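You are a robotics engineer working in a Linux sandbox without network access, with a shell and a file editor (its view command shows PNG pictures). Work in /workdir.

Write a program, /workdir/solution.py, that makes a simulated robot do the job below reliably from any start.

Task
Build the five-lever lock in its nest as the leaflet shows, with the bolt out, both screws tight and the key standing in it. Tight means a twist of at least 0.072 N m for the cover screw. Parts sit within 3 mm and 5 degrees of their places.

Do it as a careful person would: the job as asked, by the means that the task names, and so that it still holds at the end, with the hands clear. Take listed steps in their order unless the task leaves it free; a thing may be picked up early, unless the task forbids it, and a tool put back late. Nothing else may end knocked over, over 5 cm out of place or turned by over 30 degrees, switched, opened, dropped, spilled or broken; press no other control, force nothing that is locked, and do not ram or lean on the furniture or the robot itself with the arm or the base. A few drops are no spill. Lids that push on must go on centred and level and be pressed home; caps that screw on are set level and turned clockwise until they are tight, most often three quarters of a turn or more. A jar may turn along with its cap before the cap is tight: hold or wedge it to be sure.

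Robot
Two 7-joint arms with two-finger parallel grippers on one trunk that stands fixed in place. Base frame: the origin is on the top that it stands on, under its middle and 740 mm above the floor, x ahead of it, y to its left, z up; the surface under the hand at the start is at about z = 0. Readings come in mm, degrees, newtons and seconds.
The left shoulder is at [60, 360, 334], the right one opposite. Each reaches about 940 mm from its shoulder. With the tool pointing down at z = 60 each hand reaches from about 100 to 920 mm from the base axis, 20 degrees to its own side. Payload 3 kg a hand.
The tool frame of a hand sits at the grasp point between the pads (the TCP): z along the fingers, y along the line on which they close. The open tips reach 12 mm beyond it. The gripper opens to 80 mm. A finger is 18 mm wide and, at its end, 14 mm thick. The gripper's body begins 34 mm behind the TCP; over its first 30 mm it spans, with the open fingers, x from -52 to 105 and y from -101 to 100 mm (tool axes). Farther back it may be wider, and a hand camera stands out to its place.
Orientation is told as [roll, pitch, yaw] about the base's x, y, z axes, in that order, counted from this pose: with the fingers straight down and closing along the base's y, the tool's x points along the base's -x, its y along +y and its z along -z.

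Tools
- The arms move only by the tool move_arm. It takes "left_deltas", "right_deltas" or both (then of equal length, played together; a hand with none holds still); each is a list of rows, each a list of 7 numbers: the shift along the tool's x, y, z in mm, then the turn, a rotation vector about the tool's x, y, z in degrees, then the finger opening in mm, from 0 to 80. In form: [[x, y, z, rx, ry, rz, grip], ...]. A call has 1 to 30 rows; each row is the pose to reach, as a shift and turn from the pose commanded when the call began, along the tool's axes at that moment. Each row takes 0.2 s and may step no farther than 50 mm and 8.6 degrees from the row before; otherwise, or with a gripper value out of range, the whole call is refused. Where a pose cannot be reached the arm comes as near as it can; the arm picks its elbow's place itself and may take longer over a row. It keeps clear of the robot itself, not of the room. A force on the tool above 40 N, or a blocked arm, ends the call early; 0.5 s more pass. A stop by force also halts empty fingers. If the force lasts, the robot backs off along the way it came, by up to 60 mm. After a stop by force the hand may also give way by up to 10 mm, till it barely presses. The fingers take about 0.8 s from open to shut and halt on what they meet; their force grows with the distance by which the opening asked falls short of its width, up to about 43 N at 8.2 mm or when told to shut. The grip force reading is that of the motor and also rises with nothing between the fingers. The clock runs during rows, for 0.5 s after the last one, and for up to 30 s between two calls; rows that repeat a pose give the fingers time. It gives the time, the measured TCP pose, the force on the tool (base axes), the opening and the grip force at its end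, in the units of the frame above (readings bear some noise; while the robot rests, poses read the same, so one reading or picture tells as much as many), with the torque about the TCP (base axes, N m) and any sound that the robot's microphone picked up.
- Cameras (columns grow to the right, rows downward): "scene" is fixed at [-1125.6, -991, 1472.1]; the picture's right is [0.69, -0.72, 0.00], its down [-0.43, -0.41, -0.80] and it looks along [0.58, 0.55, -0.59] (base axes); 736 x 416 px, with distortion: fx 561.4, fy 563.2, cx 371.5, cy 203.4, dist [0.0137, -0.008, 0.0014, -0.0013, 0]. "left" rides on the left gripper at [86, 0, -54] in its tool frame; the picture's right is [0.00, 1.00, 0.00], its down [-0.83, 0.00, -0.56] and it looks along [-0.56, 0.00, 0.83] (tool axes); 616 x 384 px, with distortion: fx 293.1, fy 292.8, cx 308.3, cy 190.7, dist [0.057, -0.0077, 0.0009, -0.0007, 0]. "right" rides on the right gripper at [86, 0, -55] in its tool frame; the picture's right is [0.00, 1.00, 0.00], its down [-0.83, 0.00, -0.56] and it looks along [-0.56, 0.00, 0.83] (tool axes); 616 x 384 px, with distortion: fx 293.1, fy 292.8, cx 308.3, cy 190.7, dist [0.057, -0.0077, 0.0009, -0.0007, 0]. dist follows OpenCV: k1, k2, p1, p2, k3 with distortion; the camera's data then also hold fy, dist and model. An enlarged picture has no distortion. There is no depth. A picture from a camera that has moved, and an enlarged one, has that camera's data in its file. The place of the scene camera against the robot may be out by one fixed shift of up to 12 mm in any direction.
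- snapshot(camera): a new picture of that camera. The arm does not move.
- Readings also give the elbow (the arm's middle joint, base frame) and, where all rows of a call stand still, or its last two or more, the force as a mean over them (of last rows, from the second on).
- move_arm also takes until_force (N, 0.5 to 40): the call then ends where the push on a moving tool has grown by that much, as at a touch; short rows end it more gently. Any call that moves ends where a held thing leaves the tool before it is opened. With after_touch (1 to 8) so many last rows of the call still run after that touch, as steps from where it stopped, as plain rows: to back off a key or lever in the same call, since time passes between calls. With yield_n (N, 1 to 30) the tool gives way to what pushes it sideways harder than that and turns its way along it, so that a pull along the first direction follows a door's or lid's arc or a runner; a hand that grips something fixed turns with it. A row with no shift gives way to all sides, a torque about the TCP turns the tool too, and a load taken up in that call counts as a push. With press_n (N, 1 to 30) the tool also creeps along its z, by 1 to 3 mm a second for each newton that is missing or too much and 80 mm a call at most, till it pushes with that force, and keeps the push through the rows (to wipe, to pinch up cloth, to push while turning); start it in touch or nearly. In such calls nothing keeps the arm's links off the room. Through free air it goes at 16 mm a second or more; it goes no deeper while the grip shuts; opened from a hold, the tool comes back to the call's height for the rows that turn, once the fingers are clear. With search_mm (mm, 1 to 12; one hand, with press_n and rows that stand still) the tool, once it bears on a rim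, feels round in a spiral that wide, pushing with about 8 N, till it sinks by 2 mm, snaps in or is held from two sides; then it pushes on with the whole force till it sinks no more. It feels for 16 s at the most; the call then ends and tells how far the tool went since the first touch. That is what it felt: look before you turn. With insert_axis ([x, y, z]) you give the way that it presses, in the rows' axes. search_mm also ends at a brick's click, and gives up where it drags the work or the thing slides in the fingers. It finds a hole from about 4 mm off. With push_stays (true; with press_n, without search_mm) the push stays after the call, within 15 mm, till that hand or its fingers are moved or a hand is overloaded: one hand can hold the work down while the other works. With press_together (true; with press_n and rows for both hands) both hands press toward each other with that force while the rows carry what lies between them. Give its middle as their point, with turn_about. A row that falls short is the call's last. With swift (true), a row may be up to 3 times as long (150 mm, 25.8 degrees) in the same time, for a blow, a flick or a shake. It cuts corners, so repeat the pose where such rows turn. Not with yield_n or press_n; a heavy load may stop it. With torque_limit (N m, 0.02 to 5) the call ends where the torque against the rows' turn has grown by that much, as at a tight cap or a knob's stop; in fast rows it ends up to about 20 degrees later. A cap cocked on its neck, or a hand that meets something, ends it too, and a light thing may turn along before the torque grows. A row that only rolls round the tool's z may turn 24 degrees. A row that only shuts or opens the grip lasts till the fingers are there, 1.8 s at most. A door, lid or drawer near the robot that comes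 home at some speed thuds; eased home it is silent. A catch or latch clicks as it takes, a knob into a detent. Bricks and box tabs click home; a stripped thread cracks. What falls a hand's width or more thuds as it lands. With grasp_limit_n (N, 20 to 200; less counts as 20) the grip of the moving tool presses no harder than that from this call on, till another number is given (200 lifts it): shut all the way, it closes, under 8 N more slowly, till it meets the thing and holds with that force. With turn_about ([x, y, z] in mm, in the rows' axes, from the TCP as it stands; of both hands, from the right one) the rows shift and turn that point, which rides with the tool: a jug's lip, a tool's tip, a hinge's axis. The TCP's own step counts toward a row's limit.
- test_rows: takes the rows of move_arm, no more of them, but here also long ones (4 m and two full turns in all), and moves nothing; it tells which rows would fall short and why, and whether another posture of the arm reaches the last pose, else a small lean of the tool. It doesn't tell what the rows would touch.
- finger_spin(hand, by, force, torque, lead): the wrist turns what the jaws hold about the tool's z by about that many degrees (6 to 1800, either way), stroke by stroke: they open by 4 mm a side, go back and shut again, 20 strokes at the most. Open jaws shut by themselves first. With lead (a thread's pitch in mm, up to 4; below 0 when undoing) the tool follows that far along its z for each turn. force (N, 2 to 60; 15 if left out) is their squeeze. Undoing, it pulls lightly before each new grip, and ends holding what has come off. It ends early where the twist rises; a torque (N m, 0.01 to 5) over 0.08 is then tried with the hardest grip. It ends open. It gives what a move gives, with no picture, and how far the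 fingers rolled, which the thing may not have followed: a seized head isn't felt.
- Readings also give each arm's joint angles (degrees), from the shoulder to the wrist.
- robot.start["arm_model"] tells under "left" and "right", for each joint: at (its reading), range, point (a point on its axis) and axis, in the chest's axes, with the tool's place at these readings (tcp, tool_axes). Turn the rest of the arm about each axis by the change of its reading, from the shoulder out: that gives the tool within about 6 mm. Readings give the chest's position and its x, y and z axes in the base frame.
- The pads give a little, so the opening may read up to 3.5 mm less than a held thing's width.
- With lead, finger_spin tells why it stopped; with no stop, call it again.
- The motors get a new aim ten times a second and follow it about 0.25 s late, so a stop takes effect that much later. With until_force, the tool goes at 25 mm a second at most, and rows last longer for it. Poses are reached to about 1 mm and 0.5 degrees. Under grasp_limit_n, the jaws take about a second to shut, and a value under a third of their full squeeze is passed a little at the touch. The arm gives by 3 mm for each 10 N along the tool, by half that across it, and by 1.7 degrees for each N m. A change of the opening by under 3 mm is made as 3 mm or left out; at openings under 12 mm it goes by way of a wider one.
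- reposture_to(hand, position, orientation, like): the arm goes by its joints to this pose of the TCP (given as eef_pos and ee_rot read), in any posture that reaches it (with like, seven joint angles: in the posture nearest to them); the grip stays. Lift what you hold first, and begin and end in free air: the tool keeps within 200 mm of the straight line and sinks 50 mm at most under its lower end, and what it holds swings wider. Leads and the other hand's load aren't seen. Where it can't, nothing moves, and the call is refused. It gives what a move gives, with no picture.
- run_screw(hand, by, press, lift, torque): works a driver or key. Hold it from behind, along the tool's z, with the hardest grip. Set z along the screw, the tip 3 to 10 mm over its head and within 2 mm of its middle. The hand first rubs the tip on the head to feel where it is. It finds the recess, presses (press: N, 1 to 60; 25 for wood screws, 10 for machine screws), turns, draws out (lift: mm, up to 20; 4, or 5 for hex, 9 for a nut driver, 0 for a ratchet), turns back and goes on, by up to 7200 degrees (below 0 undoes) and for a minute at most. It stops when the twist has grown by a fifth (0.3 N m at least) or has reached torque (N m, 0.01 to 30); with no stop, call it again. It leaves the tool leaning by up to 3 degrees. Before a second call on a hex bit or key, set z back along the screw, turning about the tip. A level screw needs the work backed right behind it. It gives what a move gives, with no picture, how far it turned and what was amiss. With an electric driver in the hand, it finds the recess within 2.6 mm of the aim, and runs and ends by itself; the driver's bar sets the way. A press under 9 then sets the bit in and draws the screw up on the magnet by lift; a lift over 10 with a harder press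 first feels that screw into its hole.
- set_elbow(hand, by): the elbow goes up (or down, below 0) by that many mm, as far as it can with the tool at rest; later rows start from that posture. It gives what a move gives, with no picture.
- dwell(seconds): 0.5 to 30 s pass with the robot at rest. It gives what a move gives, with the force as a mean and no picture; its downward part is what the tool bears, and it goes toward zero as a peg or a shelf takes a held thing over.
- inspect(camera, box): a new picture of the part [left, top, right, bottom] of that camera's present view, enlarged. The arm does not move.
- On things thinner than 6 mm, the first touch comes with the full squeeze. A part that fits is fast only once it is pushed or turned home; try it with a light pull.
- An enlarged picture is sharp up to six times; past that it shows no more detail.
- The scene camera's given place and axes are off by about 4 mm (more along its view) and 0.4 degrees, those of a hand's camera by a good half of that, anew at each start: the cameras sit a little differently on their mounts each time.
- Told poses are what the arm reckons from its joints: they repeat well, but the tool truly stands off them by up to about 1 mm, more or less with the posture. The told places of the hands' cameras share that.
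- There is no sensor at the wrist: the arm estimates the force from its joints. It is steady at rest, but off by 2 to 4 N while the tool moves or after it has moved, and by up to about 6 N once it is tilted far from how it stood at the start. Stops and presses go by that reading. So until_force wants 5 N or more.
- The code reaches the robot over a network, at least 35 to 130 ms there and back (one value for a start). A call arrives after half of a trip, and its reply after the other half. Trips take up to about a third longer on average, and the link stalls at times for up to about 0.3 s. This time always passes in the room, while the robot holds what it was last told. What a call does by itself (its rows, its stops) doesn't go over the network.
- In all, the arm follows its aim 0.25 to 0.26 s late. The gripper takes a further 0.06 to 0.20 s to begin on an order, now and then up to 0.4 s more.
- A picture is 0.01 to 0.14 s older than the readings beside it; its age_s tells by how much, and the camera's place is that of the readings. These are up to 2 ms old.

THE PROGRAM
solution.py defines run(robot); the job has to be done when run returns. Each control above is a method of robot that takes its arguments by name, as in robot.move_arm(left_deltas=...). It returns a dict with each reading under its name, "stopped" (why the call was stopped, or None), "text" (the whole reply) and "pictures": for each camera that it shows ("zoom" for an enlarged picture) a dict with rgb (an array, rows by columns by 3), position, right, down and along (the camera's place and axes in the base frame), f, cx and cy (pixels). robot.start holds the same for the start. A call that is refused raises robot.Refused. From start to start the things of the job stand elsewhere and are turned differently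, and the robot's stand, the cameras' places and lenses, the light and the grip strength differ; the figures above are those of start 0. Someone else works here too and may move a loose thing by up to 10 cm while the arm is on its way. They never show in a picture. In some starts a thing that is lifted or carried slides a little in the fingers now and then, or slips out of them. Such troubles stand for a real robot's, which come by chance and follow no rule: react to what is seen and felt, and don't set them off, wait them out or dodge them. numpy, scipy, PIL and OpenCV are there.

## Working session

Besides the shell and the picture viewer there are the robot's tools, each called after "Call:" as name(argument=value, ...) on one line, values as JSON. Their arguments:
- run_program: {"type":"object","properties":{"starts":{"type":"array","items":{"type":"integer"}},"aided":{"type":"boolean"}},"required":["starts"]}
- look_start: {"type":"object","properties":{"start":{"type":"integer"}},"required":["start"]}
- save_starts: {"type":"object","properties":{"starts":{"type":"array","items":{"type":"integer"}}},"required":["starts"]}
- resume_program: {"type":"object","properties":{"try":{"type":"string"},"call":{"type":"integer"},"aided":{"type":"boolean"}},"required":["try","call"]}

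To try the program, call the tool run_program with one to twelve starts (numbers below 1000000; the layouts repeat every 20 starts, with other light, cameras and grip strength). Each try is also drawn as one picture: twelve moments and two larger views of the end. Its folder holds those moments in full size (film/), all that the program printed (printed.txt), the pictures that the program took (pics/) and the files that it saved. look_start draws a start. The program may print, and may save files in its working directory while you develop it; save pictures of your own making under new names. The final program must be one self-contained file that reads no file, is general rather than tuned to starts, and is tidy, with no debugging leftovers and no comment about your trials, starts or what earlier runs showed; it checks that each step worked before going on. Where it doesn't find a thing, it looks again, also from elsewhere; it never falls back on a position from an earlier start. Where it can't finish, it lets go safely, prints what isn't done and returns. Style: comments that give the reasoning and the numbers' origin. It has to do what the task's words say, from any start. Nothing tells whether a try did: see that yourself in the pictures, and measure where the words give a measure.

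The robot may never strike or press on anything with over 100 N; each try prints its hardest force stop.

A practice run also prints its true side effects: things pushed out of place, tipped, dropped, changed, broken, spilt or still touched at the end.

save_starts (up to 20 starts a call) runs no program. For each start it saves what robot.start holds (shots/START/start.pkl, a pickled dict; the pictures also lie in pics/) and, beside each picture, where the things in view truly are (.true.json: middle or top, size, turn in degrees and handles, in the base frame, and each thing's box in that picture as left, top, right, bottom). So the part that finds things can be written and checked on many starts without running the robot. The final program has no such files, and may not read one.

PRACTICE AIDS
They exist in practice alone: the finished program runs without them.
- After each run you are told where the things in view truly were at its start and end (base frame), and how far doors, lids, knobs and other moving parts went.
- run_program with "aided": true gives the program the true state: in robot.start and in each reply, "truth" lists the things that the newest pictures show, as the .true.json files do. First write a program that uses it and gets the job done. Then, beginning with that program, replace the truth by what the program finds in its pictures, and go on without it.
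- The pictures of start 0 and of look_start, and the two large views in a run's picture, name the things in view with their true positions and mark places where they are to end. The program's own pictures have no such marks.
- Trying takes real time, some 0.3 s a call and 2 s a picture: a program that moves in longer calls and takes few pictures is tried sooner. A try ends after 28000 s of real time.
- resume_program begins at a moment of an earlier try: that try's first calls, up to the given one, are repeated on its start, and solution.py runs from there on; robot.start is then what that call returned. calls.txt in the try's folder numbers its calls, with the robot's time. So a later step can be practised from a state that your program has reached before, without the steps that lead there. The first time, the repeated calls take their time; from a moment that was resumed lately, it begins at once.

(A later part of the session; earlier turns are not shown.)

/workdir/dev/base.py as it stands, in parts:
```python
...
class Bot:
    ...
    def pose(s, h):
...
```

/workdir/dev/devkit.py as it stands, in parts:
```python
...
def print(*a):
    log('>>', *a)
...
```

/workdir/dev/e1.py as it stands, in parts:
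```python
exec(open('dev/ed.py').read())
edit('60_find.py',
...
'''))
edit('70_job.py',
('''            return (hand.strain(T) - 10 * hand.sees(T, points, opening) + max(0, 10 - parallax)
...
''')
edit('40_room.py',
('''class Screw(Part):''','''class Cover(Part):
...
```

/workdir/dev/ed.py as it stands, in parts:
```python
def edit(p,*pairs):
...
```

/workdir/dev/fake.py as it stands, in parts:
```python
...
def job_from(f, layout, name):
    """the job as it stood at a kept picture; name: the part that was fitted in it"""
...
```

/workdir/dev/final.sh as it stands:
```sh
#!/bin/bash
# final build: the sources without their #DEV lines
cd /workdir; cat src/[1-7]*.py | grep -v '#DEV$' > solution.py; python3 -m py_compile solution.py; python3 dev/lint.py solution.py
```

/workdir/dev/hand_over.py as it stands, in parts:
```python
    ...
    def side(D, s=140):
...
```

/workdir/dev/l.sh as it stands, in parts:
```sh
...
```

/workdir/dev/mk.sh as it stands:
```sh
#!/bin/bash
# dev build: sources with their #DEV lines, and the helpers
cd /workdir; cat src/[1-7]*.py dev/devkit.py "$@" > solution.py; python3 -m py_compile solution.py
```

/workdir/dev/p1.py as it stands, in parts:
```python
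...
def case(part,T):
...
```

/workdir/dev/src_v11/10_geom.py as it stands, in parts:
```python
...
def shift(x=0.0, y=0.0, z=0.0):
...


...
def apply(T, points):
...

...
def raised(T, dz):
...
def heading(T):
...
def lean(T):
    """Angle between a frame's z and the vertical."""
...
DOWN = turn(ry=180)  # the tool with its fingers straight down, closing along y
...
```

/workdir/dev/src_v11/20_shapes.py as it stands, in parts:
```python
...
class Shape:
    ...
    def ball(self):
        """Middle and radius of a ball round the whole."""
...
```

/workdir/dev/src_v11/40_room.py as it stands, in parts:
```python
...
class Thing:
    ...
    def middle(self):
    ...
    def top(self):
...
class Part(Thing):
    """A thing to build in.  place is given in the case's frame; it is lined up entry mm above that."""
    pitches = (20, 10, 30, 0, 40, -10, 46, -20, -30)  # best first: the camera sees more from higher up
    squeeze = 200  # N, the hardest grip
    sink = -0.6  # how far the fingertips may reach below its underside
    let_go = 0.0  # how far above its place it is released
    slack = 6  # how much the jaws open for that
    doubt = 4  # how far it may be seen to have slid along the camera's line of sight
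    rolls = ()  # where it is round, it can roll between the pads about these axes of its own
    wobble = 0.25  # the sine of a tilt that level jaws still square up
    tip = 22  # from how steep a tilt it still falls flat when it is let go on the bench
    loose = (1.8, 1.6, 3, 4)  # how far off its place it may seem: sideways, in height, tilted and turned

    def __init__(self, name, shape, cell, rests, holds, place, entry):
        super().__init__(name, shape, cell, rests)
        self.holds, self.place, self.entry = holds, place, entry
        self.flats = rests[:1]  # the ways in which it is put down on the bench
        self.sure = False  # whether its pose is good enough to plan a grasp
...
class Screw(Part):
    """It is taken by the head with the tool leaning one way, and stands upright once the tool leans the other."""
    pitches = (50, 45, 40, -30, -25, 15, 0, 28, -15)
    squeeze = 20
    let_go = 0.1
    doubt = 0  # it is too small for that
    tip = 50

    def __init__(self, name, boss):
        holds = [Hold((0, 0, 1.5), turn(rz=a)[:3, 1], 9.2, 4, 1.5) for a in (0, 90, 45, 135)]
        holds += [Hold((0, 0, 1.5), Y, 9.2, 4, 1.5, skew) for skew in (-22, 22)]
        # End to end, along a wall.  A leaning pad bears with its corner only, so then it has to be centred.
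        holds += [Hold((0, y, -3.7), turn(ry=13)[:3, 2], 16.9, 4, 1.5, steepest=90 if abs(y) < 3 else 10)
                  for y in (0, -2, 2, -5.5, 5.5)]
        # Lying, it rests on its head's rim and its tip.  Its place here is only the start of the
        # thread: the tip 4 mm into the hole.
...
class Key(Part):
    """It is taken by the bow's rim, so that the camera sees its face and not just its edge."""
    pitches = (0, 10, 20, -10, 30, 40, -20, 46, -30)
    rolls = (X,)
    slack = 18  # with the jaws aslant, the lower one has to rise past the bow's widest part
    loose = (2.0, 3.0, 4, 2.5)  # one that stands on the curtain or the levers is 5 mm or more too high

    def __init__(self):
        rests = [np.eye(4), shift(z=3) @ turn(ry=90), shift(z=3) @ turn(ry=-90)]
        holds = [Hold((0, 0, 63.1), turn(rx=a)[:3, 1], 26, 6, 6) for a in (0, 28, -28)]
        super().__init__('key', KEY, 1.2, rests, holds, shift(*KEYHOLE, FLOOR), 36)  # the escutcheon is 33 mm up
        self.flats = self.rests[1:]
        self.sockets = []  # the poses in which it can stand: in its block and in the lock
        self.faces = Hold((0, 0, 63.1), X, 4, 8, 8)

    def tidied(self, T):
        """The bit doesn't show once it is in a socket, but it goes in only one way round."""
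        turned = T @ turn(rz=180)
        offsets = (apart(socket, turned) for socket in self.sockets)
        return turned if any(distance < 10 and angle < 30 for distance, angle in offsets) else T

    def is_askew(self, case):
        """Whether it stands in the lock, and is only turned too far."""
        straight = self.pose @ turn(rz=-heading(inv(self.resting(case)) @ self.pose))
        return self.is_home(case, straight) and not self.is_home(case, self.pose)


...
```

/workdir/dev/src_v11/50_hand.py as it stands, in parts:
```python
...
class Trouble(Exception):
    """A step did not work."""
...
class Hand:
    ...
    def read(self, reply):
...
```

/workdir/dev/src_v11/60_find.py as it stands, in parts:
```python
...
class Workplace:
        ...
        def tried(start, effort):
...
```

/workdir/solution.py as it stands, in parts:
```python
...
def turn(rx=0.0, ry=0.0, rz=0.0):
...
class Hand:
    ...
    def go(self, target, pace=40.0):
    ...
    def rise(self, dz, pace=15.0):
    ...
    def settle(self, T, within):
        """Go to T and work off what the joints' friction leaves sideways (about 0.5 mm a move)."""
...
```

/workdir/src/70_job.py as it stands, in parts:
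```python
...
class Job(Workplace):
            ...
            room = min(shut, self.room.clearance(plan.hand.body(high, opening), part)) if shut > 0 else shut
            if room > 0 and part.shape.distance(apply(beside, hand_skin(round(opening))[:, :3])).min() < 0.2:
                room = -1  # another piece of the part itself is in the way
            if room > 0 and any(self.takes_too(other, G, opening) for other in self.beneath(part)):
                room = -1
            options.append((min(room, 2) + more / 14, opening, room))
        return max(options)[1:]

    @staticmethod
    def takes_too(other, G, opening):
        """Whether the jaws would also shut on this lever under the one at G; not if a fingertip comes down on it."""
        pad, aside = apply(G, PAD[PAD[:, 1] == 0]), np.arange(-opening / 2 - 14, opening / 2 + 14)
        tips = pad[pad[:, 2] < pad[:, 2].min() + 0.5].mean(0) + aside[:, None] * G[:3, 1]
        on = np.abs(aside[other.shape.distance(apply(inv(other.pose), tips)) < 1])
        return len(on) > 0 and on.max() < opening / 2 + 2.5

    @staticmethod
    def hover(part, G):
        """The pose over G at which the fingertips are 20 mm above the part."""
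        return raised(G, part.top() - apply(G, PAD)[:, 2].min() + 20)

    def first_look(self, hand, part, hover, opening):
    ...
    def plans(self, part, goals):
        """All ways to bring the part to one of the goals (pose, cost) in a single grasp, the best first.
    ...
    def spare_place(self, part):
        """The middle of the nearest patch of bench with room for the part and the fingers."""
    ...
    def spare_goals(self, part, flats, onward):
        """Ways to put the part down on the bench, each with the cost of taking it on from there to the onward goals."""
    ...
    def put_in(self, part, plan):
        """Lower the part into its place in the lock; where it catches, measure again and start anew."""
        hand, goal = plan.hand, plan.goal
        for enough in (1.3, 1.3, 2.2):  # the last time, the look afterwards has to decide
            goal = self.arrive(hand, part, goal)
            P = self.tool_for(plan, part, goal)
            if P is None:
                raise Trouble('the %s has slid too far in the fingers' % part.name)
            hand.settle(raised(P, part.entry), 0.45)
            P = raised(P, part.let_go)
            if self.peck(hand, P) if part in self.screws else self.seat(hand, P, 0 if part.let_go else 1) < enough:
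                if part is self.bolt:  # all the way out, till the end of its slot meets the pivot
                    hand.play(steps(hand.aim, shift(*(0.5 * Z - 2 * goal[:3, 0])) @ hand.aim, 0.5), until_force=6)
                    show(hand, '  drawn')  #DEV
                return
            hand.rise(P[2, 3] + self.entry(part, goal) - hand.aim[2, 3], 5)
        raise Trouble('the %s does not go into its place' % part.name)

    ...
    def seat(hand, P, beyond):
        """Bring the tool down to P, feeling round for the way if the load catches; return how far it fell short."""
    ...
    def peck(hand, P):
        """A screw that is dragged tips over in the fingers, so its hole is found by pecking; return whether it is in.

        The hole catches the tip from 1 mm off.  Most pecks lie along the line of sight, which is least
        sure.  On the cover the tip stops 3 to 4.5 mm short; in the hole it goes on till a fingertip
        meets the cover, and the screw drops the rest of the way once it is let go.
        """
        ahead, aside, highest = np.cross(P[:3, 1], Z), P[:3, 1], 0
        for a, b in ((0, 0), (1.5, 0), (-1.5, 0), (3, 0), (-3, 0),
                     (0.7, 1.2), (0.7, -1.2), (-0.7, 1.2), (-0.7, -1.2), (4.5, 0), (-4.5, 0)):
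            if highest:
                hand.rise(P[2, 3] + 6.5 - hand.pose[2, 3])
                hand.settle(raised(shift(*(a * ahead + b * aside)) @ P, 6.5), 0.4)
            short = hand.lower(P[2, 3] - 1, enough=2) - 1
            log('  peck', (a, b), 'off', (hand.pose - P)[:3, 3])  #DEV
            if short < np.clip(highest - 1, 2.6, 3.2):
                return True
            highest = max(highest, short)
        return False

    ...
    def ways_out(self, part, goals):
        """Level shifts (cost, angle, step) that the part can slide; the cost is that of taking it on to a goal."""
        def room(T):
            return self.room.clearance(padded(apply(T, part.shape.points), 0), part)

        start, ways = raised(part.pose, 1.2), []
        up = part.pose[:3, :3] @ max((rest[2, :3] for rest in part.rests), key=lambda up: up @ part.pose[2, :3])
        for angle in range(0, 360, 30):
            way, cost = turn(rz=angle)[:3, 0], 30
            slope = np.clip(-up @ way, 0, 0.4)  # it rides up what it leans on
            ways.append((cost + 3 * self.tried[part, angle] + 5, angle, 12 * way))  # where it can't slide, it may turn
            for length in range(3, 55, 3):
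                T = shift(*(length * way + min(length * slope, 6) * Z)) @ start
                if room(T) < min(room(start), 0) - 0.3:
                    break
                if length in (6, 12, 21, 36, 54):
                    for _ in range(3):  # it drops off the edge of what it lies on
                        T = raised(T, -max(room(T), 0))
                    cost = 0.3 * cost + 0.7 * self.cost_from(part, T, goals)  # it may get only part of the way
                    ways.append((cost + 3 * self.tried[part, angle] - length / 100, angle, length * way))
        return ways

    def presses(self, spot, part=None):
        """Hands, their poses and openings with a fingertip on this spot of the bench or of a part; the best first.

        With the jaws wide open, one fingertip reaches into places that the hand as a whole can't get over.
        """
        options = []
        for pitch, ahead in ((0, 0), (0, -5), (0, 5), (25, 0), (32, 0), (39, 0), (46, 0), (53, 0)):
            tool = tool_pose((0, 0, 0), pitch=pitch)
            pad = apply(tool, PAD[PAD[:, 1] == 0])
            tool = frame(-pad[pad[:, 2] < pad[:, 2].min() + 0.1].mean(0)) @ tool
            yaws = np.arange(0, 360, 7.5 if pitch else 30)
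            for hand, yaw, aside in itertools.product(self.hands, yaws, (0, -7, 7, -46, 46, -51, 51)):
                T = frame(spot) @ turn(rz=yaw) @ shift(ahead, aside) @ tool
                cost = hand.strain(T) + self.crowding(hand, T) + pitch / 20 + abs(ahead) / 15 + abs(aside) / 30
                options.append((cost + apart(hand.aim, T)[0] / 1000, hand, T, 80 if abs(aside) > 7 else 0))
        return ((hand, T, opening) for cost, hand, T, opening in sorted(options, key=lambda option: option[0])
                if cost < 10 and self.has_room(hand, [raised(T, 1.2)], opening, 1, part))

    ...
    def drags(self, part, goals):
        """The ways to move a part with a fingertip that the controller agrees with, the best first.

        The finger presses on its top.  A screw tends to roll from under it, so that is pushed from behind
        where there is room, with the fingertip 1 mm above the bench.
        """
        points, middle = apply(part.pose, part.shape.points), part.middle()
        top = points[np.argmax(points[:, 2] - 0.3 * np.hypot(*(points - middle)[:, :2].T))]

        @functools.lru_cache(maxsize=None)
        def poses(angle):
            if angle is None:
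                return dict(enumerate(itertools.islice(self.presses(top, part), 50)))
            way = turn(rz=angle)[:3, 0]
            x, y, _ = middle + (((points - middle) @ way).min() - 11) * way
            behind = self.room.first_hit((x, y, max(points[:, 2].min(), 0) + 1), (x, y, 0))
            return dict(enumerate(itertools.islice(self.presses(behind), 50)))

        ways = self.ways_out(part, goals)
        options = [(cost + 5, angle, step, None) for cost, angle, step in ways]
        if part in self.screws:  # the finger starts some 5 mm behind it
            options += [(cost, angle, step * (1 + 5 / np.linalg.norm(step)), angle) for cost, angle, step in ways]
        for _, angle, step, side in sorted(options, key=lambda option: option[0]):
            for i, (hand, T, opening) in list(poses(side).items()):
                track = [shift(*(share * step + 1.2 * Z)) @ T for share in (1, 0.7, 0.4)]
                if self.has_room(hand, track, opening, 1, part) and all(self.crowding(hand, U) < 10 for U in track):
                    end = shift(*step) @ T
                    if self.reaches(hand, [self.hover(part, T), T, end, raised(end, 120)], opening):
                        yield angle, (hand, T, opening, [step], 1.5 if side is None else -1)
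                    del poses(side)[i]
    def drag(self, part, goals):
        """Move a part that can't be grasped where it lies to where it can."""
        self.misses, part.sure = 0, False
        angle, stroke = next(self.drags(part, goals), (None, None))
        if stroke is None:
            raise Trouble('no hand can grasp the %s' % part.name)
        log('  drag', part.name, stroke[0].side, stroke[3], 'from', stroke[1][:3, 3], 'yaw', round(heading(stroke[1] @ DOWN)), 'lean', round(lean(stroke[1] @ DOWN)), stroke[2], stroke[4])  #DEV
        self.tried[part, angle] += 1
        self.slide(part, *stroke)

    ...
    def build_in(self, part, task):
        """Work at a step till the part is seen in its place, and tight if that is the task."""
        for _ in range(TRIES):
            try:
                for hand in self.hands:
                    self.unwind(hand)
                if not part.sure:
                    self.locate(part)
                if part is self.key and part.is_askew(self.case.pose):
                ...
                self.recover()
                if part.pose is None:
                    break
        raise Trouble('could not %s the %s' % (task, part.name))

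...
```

```bash
cd /workdir && python3 - <<'E'
exec(open('dev/ed.py').read())
edit('70_job.py',
("""        start, ways = raised(part.pose, 1.2), []
""","""        def burden(T, angle):
            # Within 200 mm of an arm's foot, each mm nearer leaves the hands fewer ways to get at it.
            nearest = min(np.hypot(*(apply(T, part.shape.ball[0]) - foot.pose[:3, 3])[:2]) for foot in self.feet)
            return max(0, 200 - nearest) / 2 + 3 * self.tried[part, angle]

        start, ways = raised(part.pose, 1.2), []
"""),
("""            ways.append((cost + 3 * self.tried[part, angle] + 5, angle, 12 * way))  # where it can't slide, it may turn
""","""            ways.append((cost + 5 + burden(shift(*12 * way) @ start, angle), angle, 12 * way))  # blocked, it may turn
"""),
("""ways.append((cost + 3 * self.tried[part, angle] - length / 100, angle, length * way))""",
 """ways.append((cost + burden(T, angle) - length / 100, angle, length * way))"""),
("""(39, 0), (46, 0), (53, 0)):""","""(39, 0), (46, 0), (50, 0), (53, 0)):"""),
("""        The finger presses on its top.  A screw tends to roll from under it, so that is pushed from behind
        where there is room, with the fingertip 1 mm above the bench.
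""","""        The finger presses on its top.  A screw rolls from under it, half as far as the finger goes and
        hardly 12 mm, so that is pushed from 5 mm behind where there is room, with the tip 1 mm above the bench.
"""),
("""        options = [(cost + 5, angle, step, None) for cost, angle, step in ways]
        if part in self.screws:  # the finger starts some 5 mm behind it
            options += [""","""        options = [(*way, None) for way in ways]
        if part in self.screws:
            options = [(cost + 8, angle, 2 * step, None) for cost, angle, step in ways if np.linalg.norm(step) < 13]
            options += ["""),
("""        if stroke is None:
            raise Trouble('no hand can grasp""","""        if stroke is None:
            self.tried[part] += 1
            raise Trouble('no hand can grasp"""),
("""                if part.pose is None:
                    break""","""                if part.pose is None or self.tried[part] > 3:  # it is lost, or it stays out of reach
                    break"""))
E
cat > dev/p15.py <<'E'
exec(open('/workdir/dev/fake.py').read())
f=sorted(glob.glob('/workdir/runs/070_start257/07*_second_screw_stereo.pkl'))[0]
job,p=job_from(f,17,'second screw')
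p.pose=shift(1.5,-1.5,3)@p.pose
goals=job.spare_goals(p,p.flats,p.goals(job.case.pose))
job.reaches=lambda *a:True
for i in range(5):
    t=time.time(); w=next(job.plans(p,goals),None)
    print(p.middle().round(),'%4.1f %s%+3d y%+4d'%(w[0].cost,w[0].hand.side[0],w[0].pitch,heading(w[1]@DOWN)) if w else '-')
    D=list(itertools.islice(job.drags(p,goals),3))
    for a,(hand,T,o,steps_,press) in D: print('    ',a,hand.side,T[:3,3].round(),round(heading(T@DOWN)),round(lean(T@DOWN)),steps_[0].round(),press,'%.0f s'%(time.time()-t))
    a,(hand,T,o,steps_,press)=D[0]; s=steps_[0]; n=np.linalg.norm(s)
    p.pose=shift(*(s*(n-5)/n if press<0 else s*4/n))@p.pose; job.tried[p,a]+=1
E
timeout 200 python3 dev/p15.py
```

```text
[ 186. -366.    3.] 20.7 l-15 y-179
     300 right [ 180. -299.   15.] 0 50 [  9. -15.   0.] -1 12 s
     300 left [ 180. -299.   15.] 0 50 [  9. -15.   0.] -1 12 s
     270 left [ 215. -306.   15.] -38 25 [ -0. -26.   0.] -1 12 s
[ 192. -377.    3.] 20.9 l-15 y-179
     300 left [ 211. -318.   15.] -38 25 [ 21. -36.   0.] -1 12 s
     270 left [ 221. -317.   15.] -38 25 [ -0. -17.   0.] -1 12 s
     270 left [ 218. -321.   15.] -38 25 [ -0. -17.   0.] -1 12 s
[ 210. -408.    3.] -
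     330 left [ 219. -354.   12.] 150 0 [ 23. -13.   0.] -1 15 s
     330 left [ 214. -351.   12.] 150 0 [ 23. -13.   0.] -1 15 s
     60 right [ 248. -445.   15.] -112 50 [13. 23.  0.] -1 15 s
[ 229. -418.    3.] -
     270 right [ 267. -427.   15.] -120 50 [ -0. -59.   0.] -1 7 s
     270 right [ 267. -426.   15.] -120 46 [ -0. -59.   0.] -1 7 s
     270 left [ 224. -350.   12.] 180 0 [ -0. -41.   0.] -1 7 s
[ 229. -472.    3.] 10.9 r+50 y -43
     330 right [ 212. -463.   15.] -60 39 [ 51. -30.   0.] -1 10 s
     330 right [ 218. -460.   15.] -60 39 [ 51. -30.   0.] -1 10 s
     330 right [ 213. -465.   15.] -60 46 [ 51. -30.   0.] -1 10 s
```

```bash
cd /workdir && python3 - <<'E'
exec(open('dev/ed.py').read())
edit('70_job.py',
("""        def burden(T, angle):
            # Within 200 mm of an arm's foot, each mm nearer leaves the hands fewer ways to get at it.
            nearest = min(np.hypot(*(apply(T, part.shape.ball[0]) - foot.pose[:3, 3])[:2]) for foot in self.feet)
            return max(0, 200 - nearest) / 2 + 3 * self.tried[part, angle]

        start, ways = raised(part.pose, 1.2), []
""","""        def from_feet(point):
            return min(np.hypot(*(point - foot.pose[:3, 3])[:2]) for foot in self.feet)

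        def burden(T, angle):
            # By an arm's foot it takes several strokes, so each has to lead toward the open bench; and
            # within 130 mm of the foot's axis, hardly a fingertip can get behind the part any more.
            middle = apply(T, part.shape.ball[0])
            detour = np.linalg.norm(middle - spare) / 3 + max(0, 130 - from_feet(middle)) if hemmed_in else 0
            return detour + 3 * self.tried[self.stroke_from(part, angle)]

        start, ways = raised(part.pose, 1.2), []
        spare, hemmed_in = self.spare_place(part), from_feet(part.middle()) < 180
"""),
("""    def presses(self, spot, part=None):""","""    @staticmethod
    def stroke_from(part, angle):
        \"\"\"What tells one stroke from another: a direction is worth trying again once the part has got on by 10 mm.\"\"\"
        return part, angle, *np.round(part.middle()[:2] / 10)

    def presses(self, spot, part=None):"""),
("""        self.tried[part, angle] += 1
""","""        self.tried[self.stroke_from(part, angle)] += 1
"""),
("""            options = [(cost + 8, angle, 2 * step, None) for cost, angle, step in ways if np.linalg.norm(step) < 13]""",
"""            options = [(cost + 3, angle, 2 * step, None) for cost, angle, step in ways if np.linalg.norm(step) < 13]"""))
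E
cat > dev/p15.py <<'E'
exec(open('/workdir/dev/fake.py').read())
f=sorted(glob.glob('/workdir/runs/070_start257/07*_second_screw_stereo.pkl'))[0]
job,p=job_from(f,17,'second screw')
p.pose=shift(1.5,-1.5,3)@p.pose
if len(sys.argv)>1: p.pose=shift(*map(float,sys.argv[1:3]))@p.pose
goals=job.spare_goals(p,p.flats,p.goals(job.case.pose))
job.reaches=lambda *a:True
for i in range(6):
    t=time.time(); w=next(job.plans(p,goals),None)
    print(p.middle().round(),'%4.1f %s%+3d y%+4d'%(w[0].cost,w[0].hand.side[0],w[0].pitch,heading(w[1]@DOWN)) if w else '-')
    if w and w[0].cost<11: break
    D=list(itertools.islice(job.drags(p,goals),2))
    for a,(hand,T,o,steps_,press) in D: print('    ',a,hand.side,T[:3,3].round(),round(heading(T@DOWN)),round(lean(T@DOWN)),steps_[0].round(),press,'%.0f s'%(time.time()-t))
    a,(hand,T,o,steps_,press)=D[0]; s=steps_[0]; n=np.linalg.norm(s); job.tried[job.stroke_from(p,a)]+=1
    side=np.array([0.37,0.93,0])
    p.pose=shift(*(s*(n-5)/n if press<0 else side*np.clip(side@s/2,-4,4)))@p.pose
E
(timeout 200 python3 dev/p15.py > /tmp/a.txt &  timeout 200 python3 dev/p15.py -14 30 > /tmp/b.txt; wait); cat /tmp/a.txt; echo; cat /tmp/b.txt
```

```text
[ 186. -366.    3.] 20.7 l-15 y-179
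     60 right [ 187. -314.   23.] 0 50 [12. 21.  0.] 1.5 10 s
     60 left [ 187. -314.   23.] 0 50 [12. 21.  0.] 1.5 10 s
[ 188. -363.    3.] 20.4 l-15 y-179
     30 left [ 187. -311.   24.] 0 46 [21. 12.  0.] 1.5 10 s
     30 right [ 187. -311.   24.] 0 46 [21. 12.  0.] 1.5 10 s
[ 189. -359.    3.] 20.0 l-15 y-179
     60 left [ 189. -307.   24.] 0 46 [12. 21.  0.] 1.5 10 s
     60 left [ 189. -312.   24.] 0 46 [12. 21.  0.] 1.5 10 s
[ 191. -355.    3.] 13.7 l-15 y+158
     90 left [ 216. -333.   15.] -38 25 [ 0. 59.  0.] -1 11 s
     0 left [ 190. -308.   24.] 0 46 [24.  0.  0.] 1.5 11 s
[ 191. -301.    3.]  7.0 r+45 y -21

[ 172. -336.    3.] -
     90 left [ 176. -301.   15.] 0 50 [ 0. 59.  0.] -1 8 s
     90 right [ 176. -301.   15.] 0 50 [ 0. 59.  0.] -1 8 s
[ 172. -282.    3.] 12.7 r+50 y  +0
     0 left [ 151. -236.   15.] 0 32 [59.  0.  0.] -1 9 s
     0 left [ 151. -231.   15.] 0 32 [59.  0.  0.] -1 9 s
[ 226. -282.    3.]  6.2 l-30 y+158
```

```bash
cd /workdir && printf "ONLY=['cover','screw']\nTIGHTEN=False\n" > dev/d8.py && dev/mk.sh dev/d8.py
```

```text
(no output)
```

Call:
run_program(starts=[257,277])

```text
start 257: the program ran to its end; ended at 974 s after 476 calls; force stops 0; side effects: none; picture: runs/071_start257/film.png
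truly, at the start (base frame, mm): deadbolt middle [98.0, -94.0, 9.0], turned 158.0 degrees; red-dot lever middle [310.0, 148.0, 13.0], turned 2.0 degrees; green-dot lever middle [310.0, 317.0, 13.0], turned -3.0 degrees; white-dot lever middle [310.0, 91.0, 13.0], turned 1.0 degrees; blue-dot lever middle [310.0, 263.0, 13.0], turned -1.0 degrees; black-dot lever middle [310.0, 204.0, 13.0], turned 3.0 degrees; keyhole curtain middle [404.0, -71.0, 9.0], turned -91.0 degrees; lock cover middle [339.0, -337.0, 7.0], turned -78.0 degrees; lever key middle [266.0, -423.0, 41.0], turned -90.0 degrees; cover screw middle [186.0, -366.0, 3.0], turned -72.0 degrees; cover screw middle [193.0, -165.0, 4.0], turned 119.0 degrees; leaflet middle [594.0, 120.0, 133.0], turned -98.0 degrees; yellow screwdriver middle [461.0, -238.0, 15.0], turned -97.0 degrees; stock carton middle [650.0, -490.0, 45.0], turned -95.0 degrees; lock case middle [303.0, -52.0, 20.0], turned -90.0 degrees
truly, at the end (base frame, mm): deadbolt middle [98.0, -94.0, 9.0], turned 158.0 degrees; red-dot lever middle [310.0, 148.0, 13.0], turned 2.0 degrees; green-dot lever middle [310.0, 317.0, 13.0], turned -3.0 degrees; white-dot lever middle [310.0, 91.0, 13.0], turned 1.0 degrees; blue-dot lever middle [310.0, 263.0, 13.0], turned -1.0 degrees; black-dot lever middle [310.0, 204.0, 13.0], turned 3.0 degrees; keyhole curtain middle [404.0, -71.0, 9.0], turned -91.0 degrees; lock cover middle [303.0, -52.0, 37.0], turned -90.0 degrees; lever key middle [266.0, -423.0, 41.0], turned -90.0 degrees; cover screw middle [272.0, -5.0, 33.0], turned 21.0 degrees; cover screw middle [334.0, -99.0, 33.0], turned 148.0 degrees; lock case middle [303.0, -52.0, 20.0], turned -90.0 degrees; yellow screwdriver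 middle [461.0, -238.0, 15.0], turned -97.0 degrees; leaflet middle [594.0, 120.0, 133.0], turned -98.0 degrees
truly, parts that move: white box inner wall turns from 90 (shut) to 0 (open) degrees: -0 at the start, -0 to -0 on the way, -0 at the end; white box wall top turns from 90 (shut) to 0 (open) degrees: -0 at the start, -0 to -0 on the way, -0 at the end
the left arm was stopped
the bolt is not out
not done: check the bolt

start 277: the program ran to its end; ended at 923 s after 526 calls; force stops 0; side effects: none; picture: runs/071_start277/film.png
truly, at the start (base frame, mm): deadbolt middle [98.0, -94.0, 9.0], turned 158.0 degrees; red-dot lever middle [310.0, 148.0, 13.0], turned 2.0 degrees; green-dot lever middle [310.0, 318.0, 13.0], turned -3.0 degrees; white-dot lever middle [310.0, 91.0, 13.0], turned 1.0 degrees; blue-dot lever middle [310.0, 263.0, 13.0], turned -1.0 degrees; black-dot lever middle [310.0, 204.0, 13.0], turned 3.0 degrees; keyhole curtain middle [404.0, -70.0, 9.0], turned -91.0 degrees; lock cover middle [339.0, -337.0, 7.0], turned -78.0 degrees; lever key middle [266.0, -423.0, 41.0], turned -90.0 degrees; leaflet middle [594.0, 120.0, 133.0], turned -98.0 degrees; yellow screwdriver middle [461.0, -238.0, 15.0], turned -97.0 degrees; stock carton middle [650.0, -490.0, 45.0], turned -95.0 degrees; lock case middle [303.0, -52.0, 20.0], turned -90.0 degrees
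truly, at the end (base frame, mm): deadbolt middle [98.0, -94.0, 9.0], turned 158.0 degrees; red-dot lever middle [310.0, 148.0, 13.0], turned 2.0 degrees; green-dot lever middle [310.0, 318.0, 13.0], turned -3.0 degrees; white-dot lever middle [310.0, 91.0, 13.0], turned 1.0 degrees; blue-dot lever middle [310.0, 263.0, 13.0], turned -1.0 degrees; black-dot lever middle [310.0, 204.0, 13.0], turned 3.0 degrees; lock cover middle [303.0, -51.0, 37.0], turned -90.0 degrees; lever key middle [266.0, -423.0, 41.0], turned -90.0 degrees; lock case middle [303.0, -51.0, 20.0], turned -90.0 degrees; yellow screwdriver middle [461.0, -238.0, 15.0], turned -97.0 degrees; leaflet middle [594.0, 120.0, 133.0], turned -98.0 degrees; brass padlock middle [303.0, -768.0, 9.0], turned -82.0 degrees; key packet middle [413.0, -775.0, 9.0], turned -96.0 degrees; white box inner wall middle [353.0, -916.0, 2.0], turned to -0.0 degrees (shut 90.0, open 0.0); white box wall top middle [353.0, -945.0, 2.0], turned to -0.0 degrees (shut 90.0, open 0.0)
truly, parts that move: white box inner wall turns from 90 (shut) to 0 (open) degrees: -0 at the start, -0 to -0 on the way, -0 at the end; white box wall top turns from 90 (shut) to 0 (open) degrees: -0 at the start, -0 to -0 on the way, -0 at the end
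the cover slipped out of the fingers
the first screw does not look seated
the second screw slipped out of the fingers
the second screw needs another grasp
the bolt is not out
not done: check the bolt
```

```bash
cd /workdir; for r in 071_start257 071_start277; do echo $r; dev/l.sh $r 0 1e9 175 | awk '/===== put in (second screw|screw 2)/{f=1} /done: put in the (second screw|screw 2)/{f=0} f' | grep "drag\|stereo\|>>\|grip short\|=====" | cut -c1-118 | head -40; grep cpu runs/$r/log.txt | tail -1; done; uptime; ps aux --sort=-%cpu | head -4 | cut -c1-150
```

```text
071_start257
 161.3 ===== put in second screw t 161.3
 204.2 drag second screw right [array([12. , 20.78, 0.])] from [186.53 -315.36 23.61] yaw 0 lean 50 80 1.5
 232.9 025_second_screw_stereo q 0.65 [182.8 -363.43 -3.77 -112. 23.61 115.56] TILTED (flat 0.60)
 248.4 drag second screw right [array([12. , 20.78, 0.])] from [186.45 -315.91 22.96] yaw 0 lean 50 80 1.5
 292.2 028_second_screw_stereo q 0.67 [183.47 -360.99 1.22 -97.58 23.94 122.6] flat
 307.6 drag second screw left [array([20.78, 12. , 0.])] from [186.54 -309.9 23.2] yaw 0 lean 46 80 1.5
 338.6 >> the left arm was stopped
 351.6 031_second_screw_stereo q 0.71 [183.25 -360.37 4.41 -97.52 23.94 122.63] flat
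 351.6 drag second screw left [array([24., 0., 0.])] from [212.55 -318.35 23.86] yaw -38 lean 25 80 1.5
 411.8 034_second_screw_stereo q 0.67 [184.28 -358.36 3.44 -94.18 28.37 118.38] flat
 411.8 drag second screw left [array([-8.5 , 14.72, 0.])] from [225.5 -334.31 14.68] yaw -38 lean 25 80 -1
 469.5 037_second_screw_stereo q 0.69 [177.03 -350.82 4.15 -99.34 21.45 124.85] flat
 469.5 drag second screw left [array([24., 0., 0.])] from [186.77 -300.81 23.89] yaw -8 lean 46 80 1.5
 521.3 040_second_screw_stereo q 0.69 [180.43 -350.24 2.94 -96.72 25.06 121.58] flat
 521.3 drag second screw left [array([20.78, 12. , 0.])] from [183.49 -299.35 23.47] yaw 0 lean 46 80 1.5
 574.5 043_second_screw_stereo q 0.69 [181.9 -348.55 4.8 -93.37 29.44 117.31] flat
 612.1 drag second screw left [array([20.78, 12. , 0.])] from [184.93 -303.01 24.12] yaw 0 lean 46 80 1.5
 643.0 046_second_screw_stereo q 0.62 [183.45 -347.25 4.78 -90.23 33.18 113.4] flat
 680.5 drag second screw left [array([12. , 20.78, 0.])] from [186.44 -301.77 24.11] yaw 0 lean 46 80 1.5
 713.1 049_second_screw_stereo q 0.72 [185.03 -343.42 5.99 -89.43 34.14 112.33] flat
 750.7 drag second screw left [array([24., 0., 0.])] from [192.83 -293.63 24.71] yaw -8 lean 39 80 1.5
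 783.3 052_second_screw_stereo q 0.73 [187.52 -343.74 4.38 -87.1 36.79 109.36] flat
 783.3 drag second screw left [array([-13. , 22.52, 0.])] from [211.74 -313.46 14.95] yaw -15 lean 32 80 -1
 837.2 055_second_screw_stereo q 0.71 [173.98 -331.84 4.01 -99.65 20.94 125.33] flat
 869.1 drag second screw right [array([0., 41., 0.])] from [186.86 -304.03 14.61] yaw -8 lean 50 80 -1
 902.4 058_second_screw_stereo q 0.72 [180.87 -298.55 -1.62 -90. 33.46 113.1] flat
 916.1 060_second_screw_stereo q 0.75 [180.25 -298.28 4.38 -90.35 33.1 113.47] flat
 922.5 grip short 0.3 off [0.37 0.04 0.1] right [184.3 -299. 15.3] miss [-0.24 -0.21 -0.02] F [-0.4, 0.3, 0.2] gap 15.
 942.5 063_second_screw_stereo q 0.79 [307.49 -268.33 4.57 -78.36 45.52 98.36] flat
 948.8 grip short -0.0 off [-0.12 0.03 -0.1] right [305.1 -264.2 15.6] miss [-0.1 0.12 -0.04] F [1.3, 0.8, 2.7] gap 7.
 965.8 cpu 438
071_start277
 216.4 ===== put in second screw t 216.4
 251.4 drag second screw right [array([12. , 20.78, 0.])] from [187.16 -313.55 23.67] yaw 0 lean 50 80 1.5
 281.9 038_second_screw_stereo q 0.66 [182. -363.33 5.55 -101.19 18.73 127.2] flat
 298.9 drag second screw right [array([12. , 20.78, 0.])] from [186.9 -312.71 23.99] yaw 0 lean 53 80 1.5
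 344.8 041_second_screw_stereo q 0.66 [183.15 -361.17 -1.48 -98.24 22.95 123.52] flat
 361.8 drag second screw left [array([20.78, 12. , 0.])] from [208.25 -315.8 23.35] yaw -30 lean 32 80 1.5
 409.6 044_second_screw_stereo q 0.61 [185.36 -361.6 3.63 -98.08 23.25 123.23] flat
 409.6 drag second screw left [array([24., 0., 0.])] from [188.44 -310.78 23.71] yaw 0 lean 46 80 1.5
 464.8 047_second_screw_stereo q 0.60 [190.43 -362.74 6.26 -95.68 26.45 120.25] flat
 464.8 drag second screw left [array([0., 24., 0.])] from [193.51 -312.38 24.63] yaw 0 lean 46 80 1.5
 531.6 050_second_screw_stereo q 0.70 [190.54 -353.96 5. -106.62 10.06 134.05] flat
 531.6 drag second screw left [array([20.78, 12. , 0.])] from [198.53 -303.64 24.37] yaw -8 lean 39 80 1.5
 601.5 053_second_screw_stereo q 0.69 [190.99 -352.07 4.42 -103.2 15.67 129.73] flat
 649.6 drag second screw right [array([17., 0., 0.])] from [183.86 -302.89 14.81] yaw -8 lean 46 80 -1
 676.6 056_second_screw_stereo q 0.69 [203.63 -352.02 0.13 -102.51 16.81 128.78] flat
 708.1 058_second_screw_stereo q 0.87 [201.24 -352.93 3.08 -102.11 17.34 128.36] flat
 714.9 grip short 0.9 off [-0.4 0.13 -0.79] left [201.7 -352.5 15.3] miss [0.62 -0.17 -0.31] F [-0.4, 0.9, -0.9] gap 8
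 721.9 >> the second screw slipped out of the fingers
 752.8 061_second_screw_stereo q 0.71 [238.06 -348.07 2.76 79.05 44.79 -99.35] flat
 752.8 drag second screw right [array([0., 24., 0.])] from [236.09 -340. 23.41] yaw 37 lean 46 0 1.5
 804.3 064_second_screw_stereo q 0.72 [237.04 -345.61 0.66 80.93 43.13 -101.57] flat
 832.5 066_second_screw_stereo q 0.72 [236.09 -346.05 3.39 80.96 43.06 -101.63] flat
 832.5 >> the second screw needs another grasp
 852.3 068_second_screw_stereo q 0.74 [236.66 -346.74 2.31 81.27 42.77 -102.02] flat
 858.5 grip short 0.2 off [-0.63 0.27 -0.41] left [237.7 -342.7 13.9] miss [0.74 -0.18 0.2] F [-1.1, 2.2, 0.0] gap 15.
 885.8 071_second_screw_stereo q 0.77 [307.53 -267.7 3.95 -96.47 25.33 121.34] flat
 891.8 grip short -0.1 off [-0.44 0.1 0.5] left [305.4 -266.4 15.5] miss [0.6 -0.23 0.4] F [0.8, 0.9, -1.1] gap 7.9 24
 914.7 cpu 398
 09:09:05 up 20:45,  0 users,  load average: 0.26, 0.61, 0.64
USER       PID %CPU %MEM    VSZ   RSS TTY      STAT START   TIME COMMAND
root      4105  0.5  0.0      0     0 ?        I    Dec24   5:55 [kdamond.0]
root         1  0.4  0.4  70400 16348 ?        S<Ll Dec24   5:34 /process_api --firecracker-init --addr 0.0.0.0:2024 --max-ws-buffer-size 32768 --bloc
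```

```bash
cd /workdir && dev/l.sh 070_start253 0 1e9 165 | awk '/===== put in key/{f=1} f' | grep -v "uneasy\|foretold\|limber" | head -40; echo; dev/l.sh 070_start246 0 1e9 200 | grep -B4 -A1 "arm was stopped"
```

```text
 801.2 ===== put in key t 801.2
 801.2 plan key right hold (0, 0, 63.1) pitch 46 yaw 90 -> 90 lean 46 cost 3.2 room 30.0 25.8 
 807.8 103_key q 0.96 [265.14 -273.53 2.39 0.37 -0.08 -89.94] 
 809.1 104_key_stereo q 0.96 [265.06 -273.56 3.78 -0.03 -0.05 -89.98] flat
 814.8 grip short 0.3 off [0.3 -0.05 -0.14] right [265.1 -271.3 76.] miss [0.05 -0.11 -0.57] F [-0.8, 2.7, 1.2] gap 24.6 24.1 q [84 5 -39 165 -37 52 -13]
 824.4 106_case q 0.94 [303.42 97.02 0.39 0.01 0.01 -90.08] change [-0.75 -0.73 0.14 -0.02 -0.01 -0.06]
 824.4 107_key_held q 0.93 [284.81 94.5 50.07 0.36 0.23 -90.08] change [-0.23 0.04 0.02 0.22 -0.44 0.01]
 829.9 ! right [284.5 98.6 117.2] miss [0.19 -0.38 34.09] F [-1.2, 0.8, 1.7] gap 24.6 24.3 q [88 39 -22 99 -4 87 -22] ["TOUCH row 4
 831.0 ! right [284.5 99. 117.1] miss [0. 0.4 34.53] F [-1.3, 1.1, 2.5] gap 24.6 23.2 q [88 39 -22 99 -4 87 -22] ["TOUCH row 3
 831.0 seat caught [0.01 0.93 33.53]
 842.8 ! right [285.2 102.9 108.7] miss [0.7 3.9 -8.4] F [0.5, 1.9, 0.1] gap 24.6 24.3 q [87 41 -20 97 -4 88 -22] ['the right tool went since the first touch: [0.6, 
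 842.8 felt right [285.2 102.9 108.7] miss [0. 0. 0.] F [0.5, 1.9, 0.1] gap 24.6 24.3 q [87 41 -20 97 -4 88 -22] ['the right tool went since the first touch: [0.6, 4
 842.8 seat off [0.71 4.83 25.13]
 847.6 109_case q 0.91 [303.19 97.21 0.34 -0.05 -0.06 -90.1] change [-0.2 -0.23 -0.05 0. -0.08 -0.02]
 847.6 110_key_held q 0.52 [282.65 110.03 46.89 6.91 5.91 -90.88] change [-4.91 2.38 5.25 0.84 -8.17 0.8]
 854.2 ! right [287.5 95.2 96.8] miss [0.64 0.58 8.58] F [-0.8, 1.7, -0.3] gap 24.6 23.4 q [86 46 -19 91 -6 95 -23] ["TOUCH row 17
 856.4 seat off [0.04 -0.22 -0.19]
 859.3 111_key q 0.24 [286.22 100.47 14.35 1.7 1.26 -95.16] 
 859.3 >> the key does not look seated
 864.9 112_round_key truth
 864.9 113_key q 0.86 [305.82 46.11 33.17 -42.28 -68.71 -63.07] 
 868.6 114_key_stereo q 0.85 [305.79 46.32 34.29 -40.57 -69.12 -65.21] TILTED (flat 0.49)
 868.6 look_round 1.70
 868.6 115_case q 0.90 [303.77 97.27 0.43 0. 0.01 -90.07] change [-0.06 0.58 0.1 -0.01 0.08 0.02]
 868.6 plan key right hold (0, 0, 63.1) pitch 20 yaw 109 -> 95 lean 55 cost 2.1 room 2.9 21.9 
 875.7 116_key q 0.89 [304.75 46.11 33.79 -40.21 -68.1 -65.38] 
 876.8 117_key_stereo q 0.86 [304.77 46.09 33.93 -40.33 -68.14 -65.23] TILTED (flat 0.47)
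 882.4 grip short -0.2 off [0.38 0.9 0.35] right [281.9 103.4 59.4] miss [-0.7 -0.74 0.3] F [-1.2, 1.3, 1.1] gap 24.6 24.5 q [87 30 -20 122 -5 45 -36]
 891.2 119_case q 0.86 [303.18 97.49 0.1 -0.02 0.07 -89.9] change [-0.21 -0.59 -0.33 -0.05 0.02 0.18]
 891.2 120_key_held q 0.86 [289.15 94.62 51.61 3.58 -4.14 -95.07] change [0.08 -0.05 0.32 3.26 0.5 -6.05]
 900.1 seat off [-0.27 -0.03 0.12]
 903.2 121_key q 0.91 [284.1 96.81 11.02 0.28 0.17 -92.67] 
 903.2 placed key off [-0.36 -0.09 -0.1 0.12 0.25 -2.78]
 903.2 >> the key does not look seated
 913.4 122_round_key truth
 913.4 123_key q 0.96 [285.18 96.95 10.63 0.32 0.24 -92.01] 
 918.9 124_key_stereo q 0.95 [285.39 96.47 10.69 0.1 -0.17 -92.17] flat
 918.9 look_round 1.78
 918.9 125_case q 0.96 [303.76 97.36 0.44 -0. 0.07 -90.09] change [0.12 0.58 0.34 0.01 0.01 -0.19]
 918.9 >> done: put in the key

 550.8 awkward left 1.7 [92. 45. -6. 106. 137. -31. -64.]
 552.3 foretold [91. 49. -5. 101. 141. -35. -60.] [101. 51. -21. 99. 162. -32. -77.]
 552.3 069_second_screw_held q 0.91 [224.27 -119.96 11.31 1.21 76.57 -1.02] change [0.05 0.19 -0. 1.12 -0.31 0.64]
 558.1 ! left [225.4 -118.5 38.5] miss [0.2 1.61 -9.43] F [-3.9, -0.4, -2.4] gap 13.9 0.1 q [101 48 -21 100 163 -32 -78] ['left hand out of reach, approached as far as the arm can: row 4 (row 4: joint
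 558.1 >> the left arm was stopped
 559.6 test left  row 3, 4, 5 (row 3: joint 5, 6 at its end; short by 10.0 mm;AP)
```

```bash
cd /workdir && for r in $(ls -d runs/0[5-7]*_start* | xargs -n1 basename); do [ -f runs/$r/log.txt ] && awk -v r=$r '/===== put in key|===== key/{f=1} /===== check/{f=0} f&&/plan key/{match($0,/pitch -?[0-9]+/); p=substr($0,RSTART,RLENGTH); h=$4} f&&/seat (caught|off)/{s=$0; gsub(/ +/," ",s); sub(/^ ?[0-9.]+ /,"",s); o=o" | "h" "p" "s} END{if(o)print r,o}' runs/$r/log.txt; done > /tmp/k.txt; wc -l /tmp/k.txt; grep -c "pitch 4[06]" /tmp/k.txt; grep caught /tmp/k.txt | sed 's/seat //g; s/\[ /[/g; s/ \]/]/g' | cut -c1-260; grep -n "def key_shape" -A12 src/20_shapes.py; grep -n "def cover_shape" -A16 src/20_shapes.py
```

```text
39 /tmp/k.txt
17
056_start156  | left pitch -30 caught [-0.16 0.35 33.53] | left pitch -30 off [-2.96 0.05 5.53] | left pitch -30 off [-0.04 -0.49 -0.69]
058_start173  | right pitch 46 caught [0.07 -0.04 15.79] | right pitch 46 off [3.57 -1.24 -32.01] | right pitch 40 off [0.16 0.21 0.07]
064_start204  | left pitch 40 caught [0.32 -0.53 32.09] | left pitch 40 off [0.72 -0.63 27.79] | left pitch 40 off [-0.38 -0.33 -0.51]
066_start212  | right pitch 46 caught [0.56 -0.03 32.38] | right pitch 46 off [6.26 3.97 15.88] | right pitch 40 off [-0.14 0.32 -0.37]
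067_start221  | right pitch 46 caught [0.14 0.36 32.4] | right pitch 46 off [4.94 1.46 15.1] | right pitch 46 off [0.42 -0.32 0.27] | right pitch 40 off [-0.12 -0.15 -0.11]
067_start233  | right pitch 46 caught [0.59 0.49 34.03] | right pitch 46 off [1.49 0.49 -0.07]
067_start236  | left pitch -10 caught [0.1 -0.31 29.04] | left pitch -10 off [-0.3 1.59 22.24] | left pitch -10 caught [-0.22 -0.74 32.65] | left pitch -10 off [-2.82 -3.54 26.15] | left pitch -10 caught [0.31 -0.15 33.05] | left pitch -10 off [1.31 0.35 17.95
068_start209  | right pitch 40 caught [-0.35 0.37 33.1] | right pitch 40 off [7.05 2.77 17.8] | right pitch 40 caught [-0.16 0.4 16.85] | right pitch 40 off [-1.56 -0.4 -23.35] | right pitch 46 off [0.46 0.5 0.27]
070_start253  | right pitch 46 caught [0.01 0.93 33.53] | right pitch 46 off [0.71 4.83 25.13] | right pitch 46 off [0.04 -0.22 -0.19] | right pitch 20 off [-0.27 -0.03 0.12]
302:def key_shape():
303-    """Origin at the tip, z up the shaft, the bit toward -y as in the keyhole."""
304-    s = Shape(0.7)
305-    s.lathe([(1.9, 0), (2.9, 1.5), (2.9, 52.3)], [0, 1])
306-    s.pose = turn(ry=-90)  # from here on, x runs up the shaft
307-    cuts = [(3.9 + 2.32 * (i + end), -depth) for i, depth in enumerate((9.7, 7.3, 8.9, 10.5, 8.1)) for end in (0, 1)]
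308-    s.prism([(3.9, -2), *cuts, (15.5, -2)], -1.3, 1.3)
309-    s.prism(arc(63.1, 0, 13), -2, 2, [arc(65.1, 0, 6.5)])
310-    return s
311-
312-
313-def driver_shape():
314-    """Origin at the tip, z toward the handle's end."""
278:def cover_shape(s):
279-    """Add the cover to the shape s."""
280-    x, y = KEYHOLE
281-    s.prism(box(-54.55, 54.55, -38.6, 38.6, 1.5), 0, 2.4, [arc(*b, 3.0, n=8) for b in BOSSES], plain=True)
282-    s.prism(arc(x, y, 8.4, 0, 180, 8) + arc(x, y - 8.1, 8.4, 180, 360, 8), 2.4, 14.3, [keyhole(x, y, 3.42, 2.05, 11.7)])
283-    s.prism(box(-40.2, 4.0, 11.95, 24.1), 2.3, 2.4, foot=False)  # the label
284-    return s
285-
286-
287-def shut_case_shape():
288-    s = case_shape()
289-    s.pose = shift(z=BOSS_TOP)
290-    return cover_shape(s)
291-
292-
293-def screw_shape(shank=True):
294-    """An M5 x 12 pan head screw; origin under the head, z from the tip toward the head."""
```

```bash
cd /workdir && python3 - <<'E'
exec(open('dev/ed.py').read())
edit('70_job.py',
("""            if self.peck(hand, P) if part in self.screws else self.seat(hand, P, 0 if part.let_go else 1) < enough:
""","""            if self.peck(hand, P) if part.slender else self.seat(hand, P, 0 if part.let_go else 1) < enough:
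"""),
("""        \"\"\"A screw that is dragged tips over in the fingers, so its hole is found by pecking; return whether it is in.

        The hole catches the tip from 1 mm off.  Most pecks lie along the line of sight, which is least
        sure.  On the cover the tip stops 3 to 4.5 mm short; in the hole it goes on till a fingertip
        meets the cover, and the screw drops the rest of the way once it is let go.
        \"\"\"
        ahead, aside, highest = np.cross(P[:3, 1], Z), P[:3, 1], 0
""","""        \"\"\"Find the hole for a screw or the key by pecking; return whether it is in.

        The hole catches the tip from 1 mm off.  Most pecks lie along the line of sight, which is least
        sure.  On the cover a screw's tip stops 3 to 4.5 mm short; in the hole it goes on till a fingertip
        meets the cover, and the screw drops the rest of the way once it is let go.
        \"\"\"
        ahead, aside, highest, entry = np.cross(P[:3, 1], Z), P[:3, 1], 0, hand.part.entry
"""),
("""                hand.rise(P[2, 3] + 6.5 - hand.pose[2, 3])
                hand.settle(raised(shift(*(a * ahead + b * aside)) @ P, 6.5), 0.4)""",
"""                hand.rise(P[2, 3] + entry - hand.pose[2, 3])
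                hand.settle(raised(shift(*(a * ahead + b * aside)) @ P, entry), 0.4)"""),
("""        The finger presses on its top.  A screw rolls from under it, half as far as the finger goes and
        hardly 12 mm, so that is pushed from 5 mm behind where there is room, with the tip 1 mm above the bench.
""","""        The finger presses on its top.  A screw then only rolls across its axis, half as far as the finger goes and
        hardly 12 mm, so that is pushed from 5 mm behind where there is room, with the tip 1 mm above the bench.
"""),
("""            options = [(cost + 3, angle, 2 * step, None) for cost, angle, step in ways if np.linalg.norm(step) < 13]""",
"""            options = [(cost + 1 + 6 * abs(part.pose[:3, 2] @ turn(rz=angle)[:3, 0]), angle, 2 * step, None)
                       for cost, angle, step in ways if np.linalg.norm(step) < 13]"""))
edit('40_room.py',
("""    wobble = 0.25  # the sine""","""    slender = False  # whether it would tip over in the fingers if its lower end were dragged along
    wobble = 0.25  # the sine"""),
("""    doubt = 0  # it is too small for that
""","""    doubt = 0  # it is too small for that
    slender = True
"""),
("""    rolls = (X,)
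    slack = 18""","""    rolls = (X,)
    slender = True
    slack = 18"""))
E
dev/final.sh | tail -3; awk 'length>120' solution.py | head; sed -n '/def ways_out/,/def presses/p' solution.py
```

```text
unused in tidied {'self'}
UNDEFINED self in top
2590 lines
    def ways_out(self, part, goals):
        """Level shifts (cost, angle, step) that the part can slide; the cost is that of taking it on to a goal."""
        def room(T):
            return self.room.clearance(padded(apply(T, part.shape.points), 0), part)

        def from_feet(point):
            return min(np.hypot(*(point - foot.pose[:3, 3])[:2]) for foot in self.feet)

        def burden(T, angle):
            # By an arm's foot it takes several strokes, so each has to lead toward the open bench; and
            # within 130 mm of the foot's axis, hardly a fingertip can get behind the part any more.
            middle = apply(T, part.shape.ball[0])
            detour = np.linalg.norm(middle - spare) / 3 + max(0, 130 - from_feet(middle)) if hemmed_in else 0
            return detour + 3 * self.tried[self.stroke_from(part, angle)]

        start, ways = raised(part.pose, 1.2), []
        spare, hemmed_in = self.spare_place(part), from_feet(part.middle()) < 180
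        up = part.pose[:3, :3] @ max((rest[2, :3] for rest in part.rests), key=lambda up: up @ part.pose[2, :3])
        for angle in range(0, 360, 30):
            way, cost = turn(rz=angle)[:3, 0], 30
            slope = np.clip(-up @ way, 0, 0.4)  # it rides up what it leans on
            ways.append((cost + 5 + burden(shift(*12 * way) @ start, angle), angle, 12 * way))  # blocked, it may turn
            for length in range(3, 55, 3):
                T = shift(*(length * way + min(length * slope, 6) * Z)) @ start
                if room(T) < min(room(start), 0) - 0.3:
                    break
                if length in (6, 12, 21, 36, 54):
                    for _ in range(3):  # it drops off the edge of what it lies on
                        T = raised(T, -max(room(T), 0))
                    cost = 0.3 * cost + 0.7 * self.cost_from(part, T, goals)  # it may get only part of the way
                    ways.append((cost + burden(T, angle) - length / 100, angle, length * way))
        return ways

    @staticmethod
    def stroke_from(part, angle):
        """What tells one stroke from another: a direction is worth trying again once the part has got on by 10 mm."""
        return part, angle, *np.round(part.middle()[:2] / 10)

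    def presses(self, spot, part=None):
```

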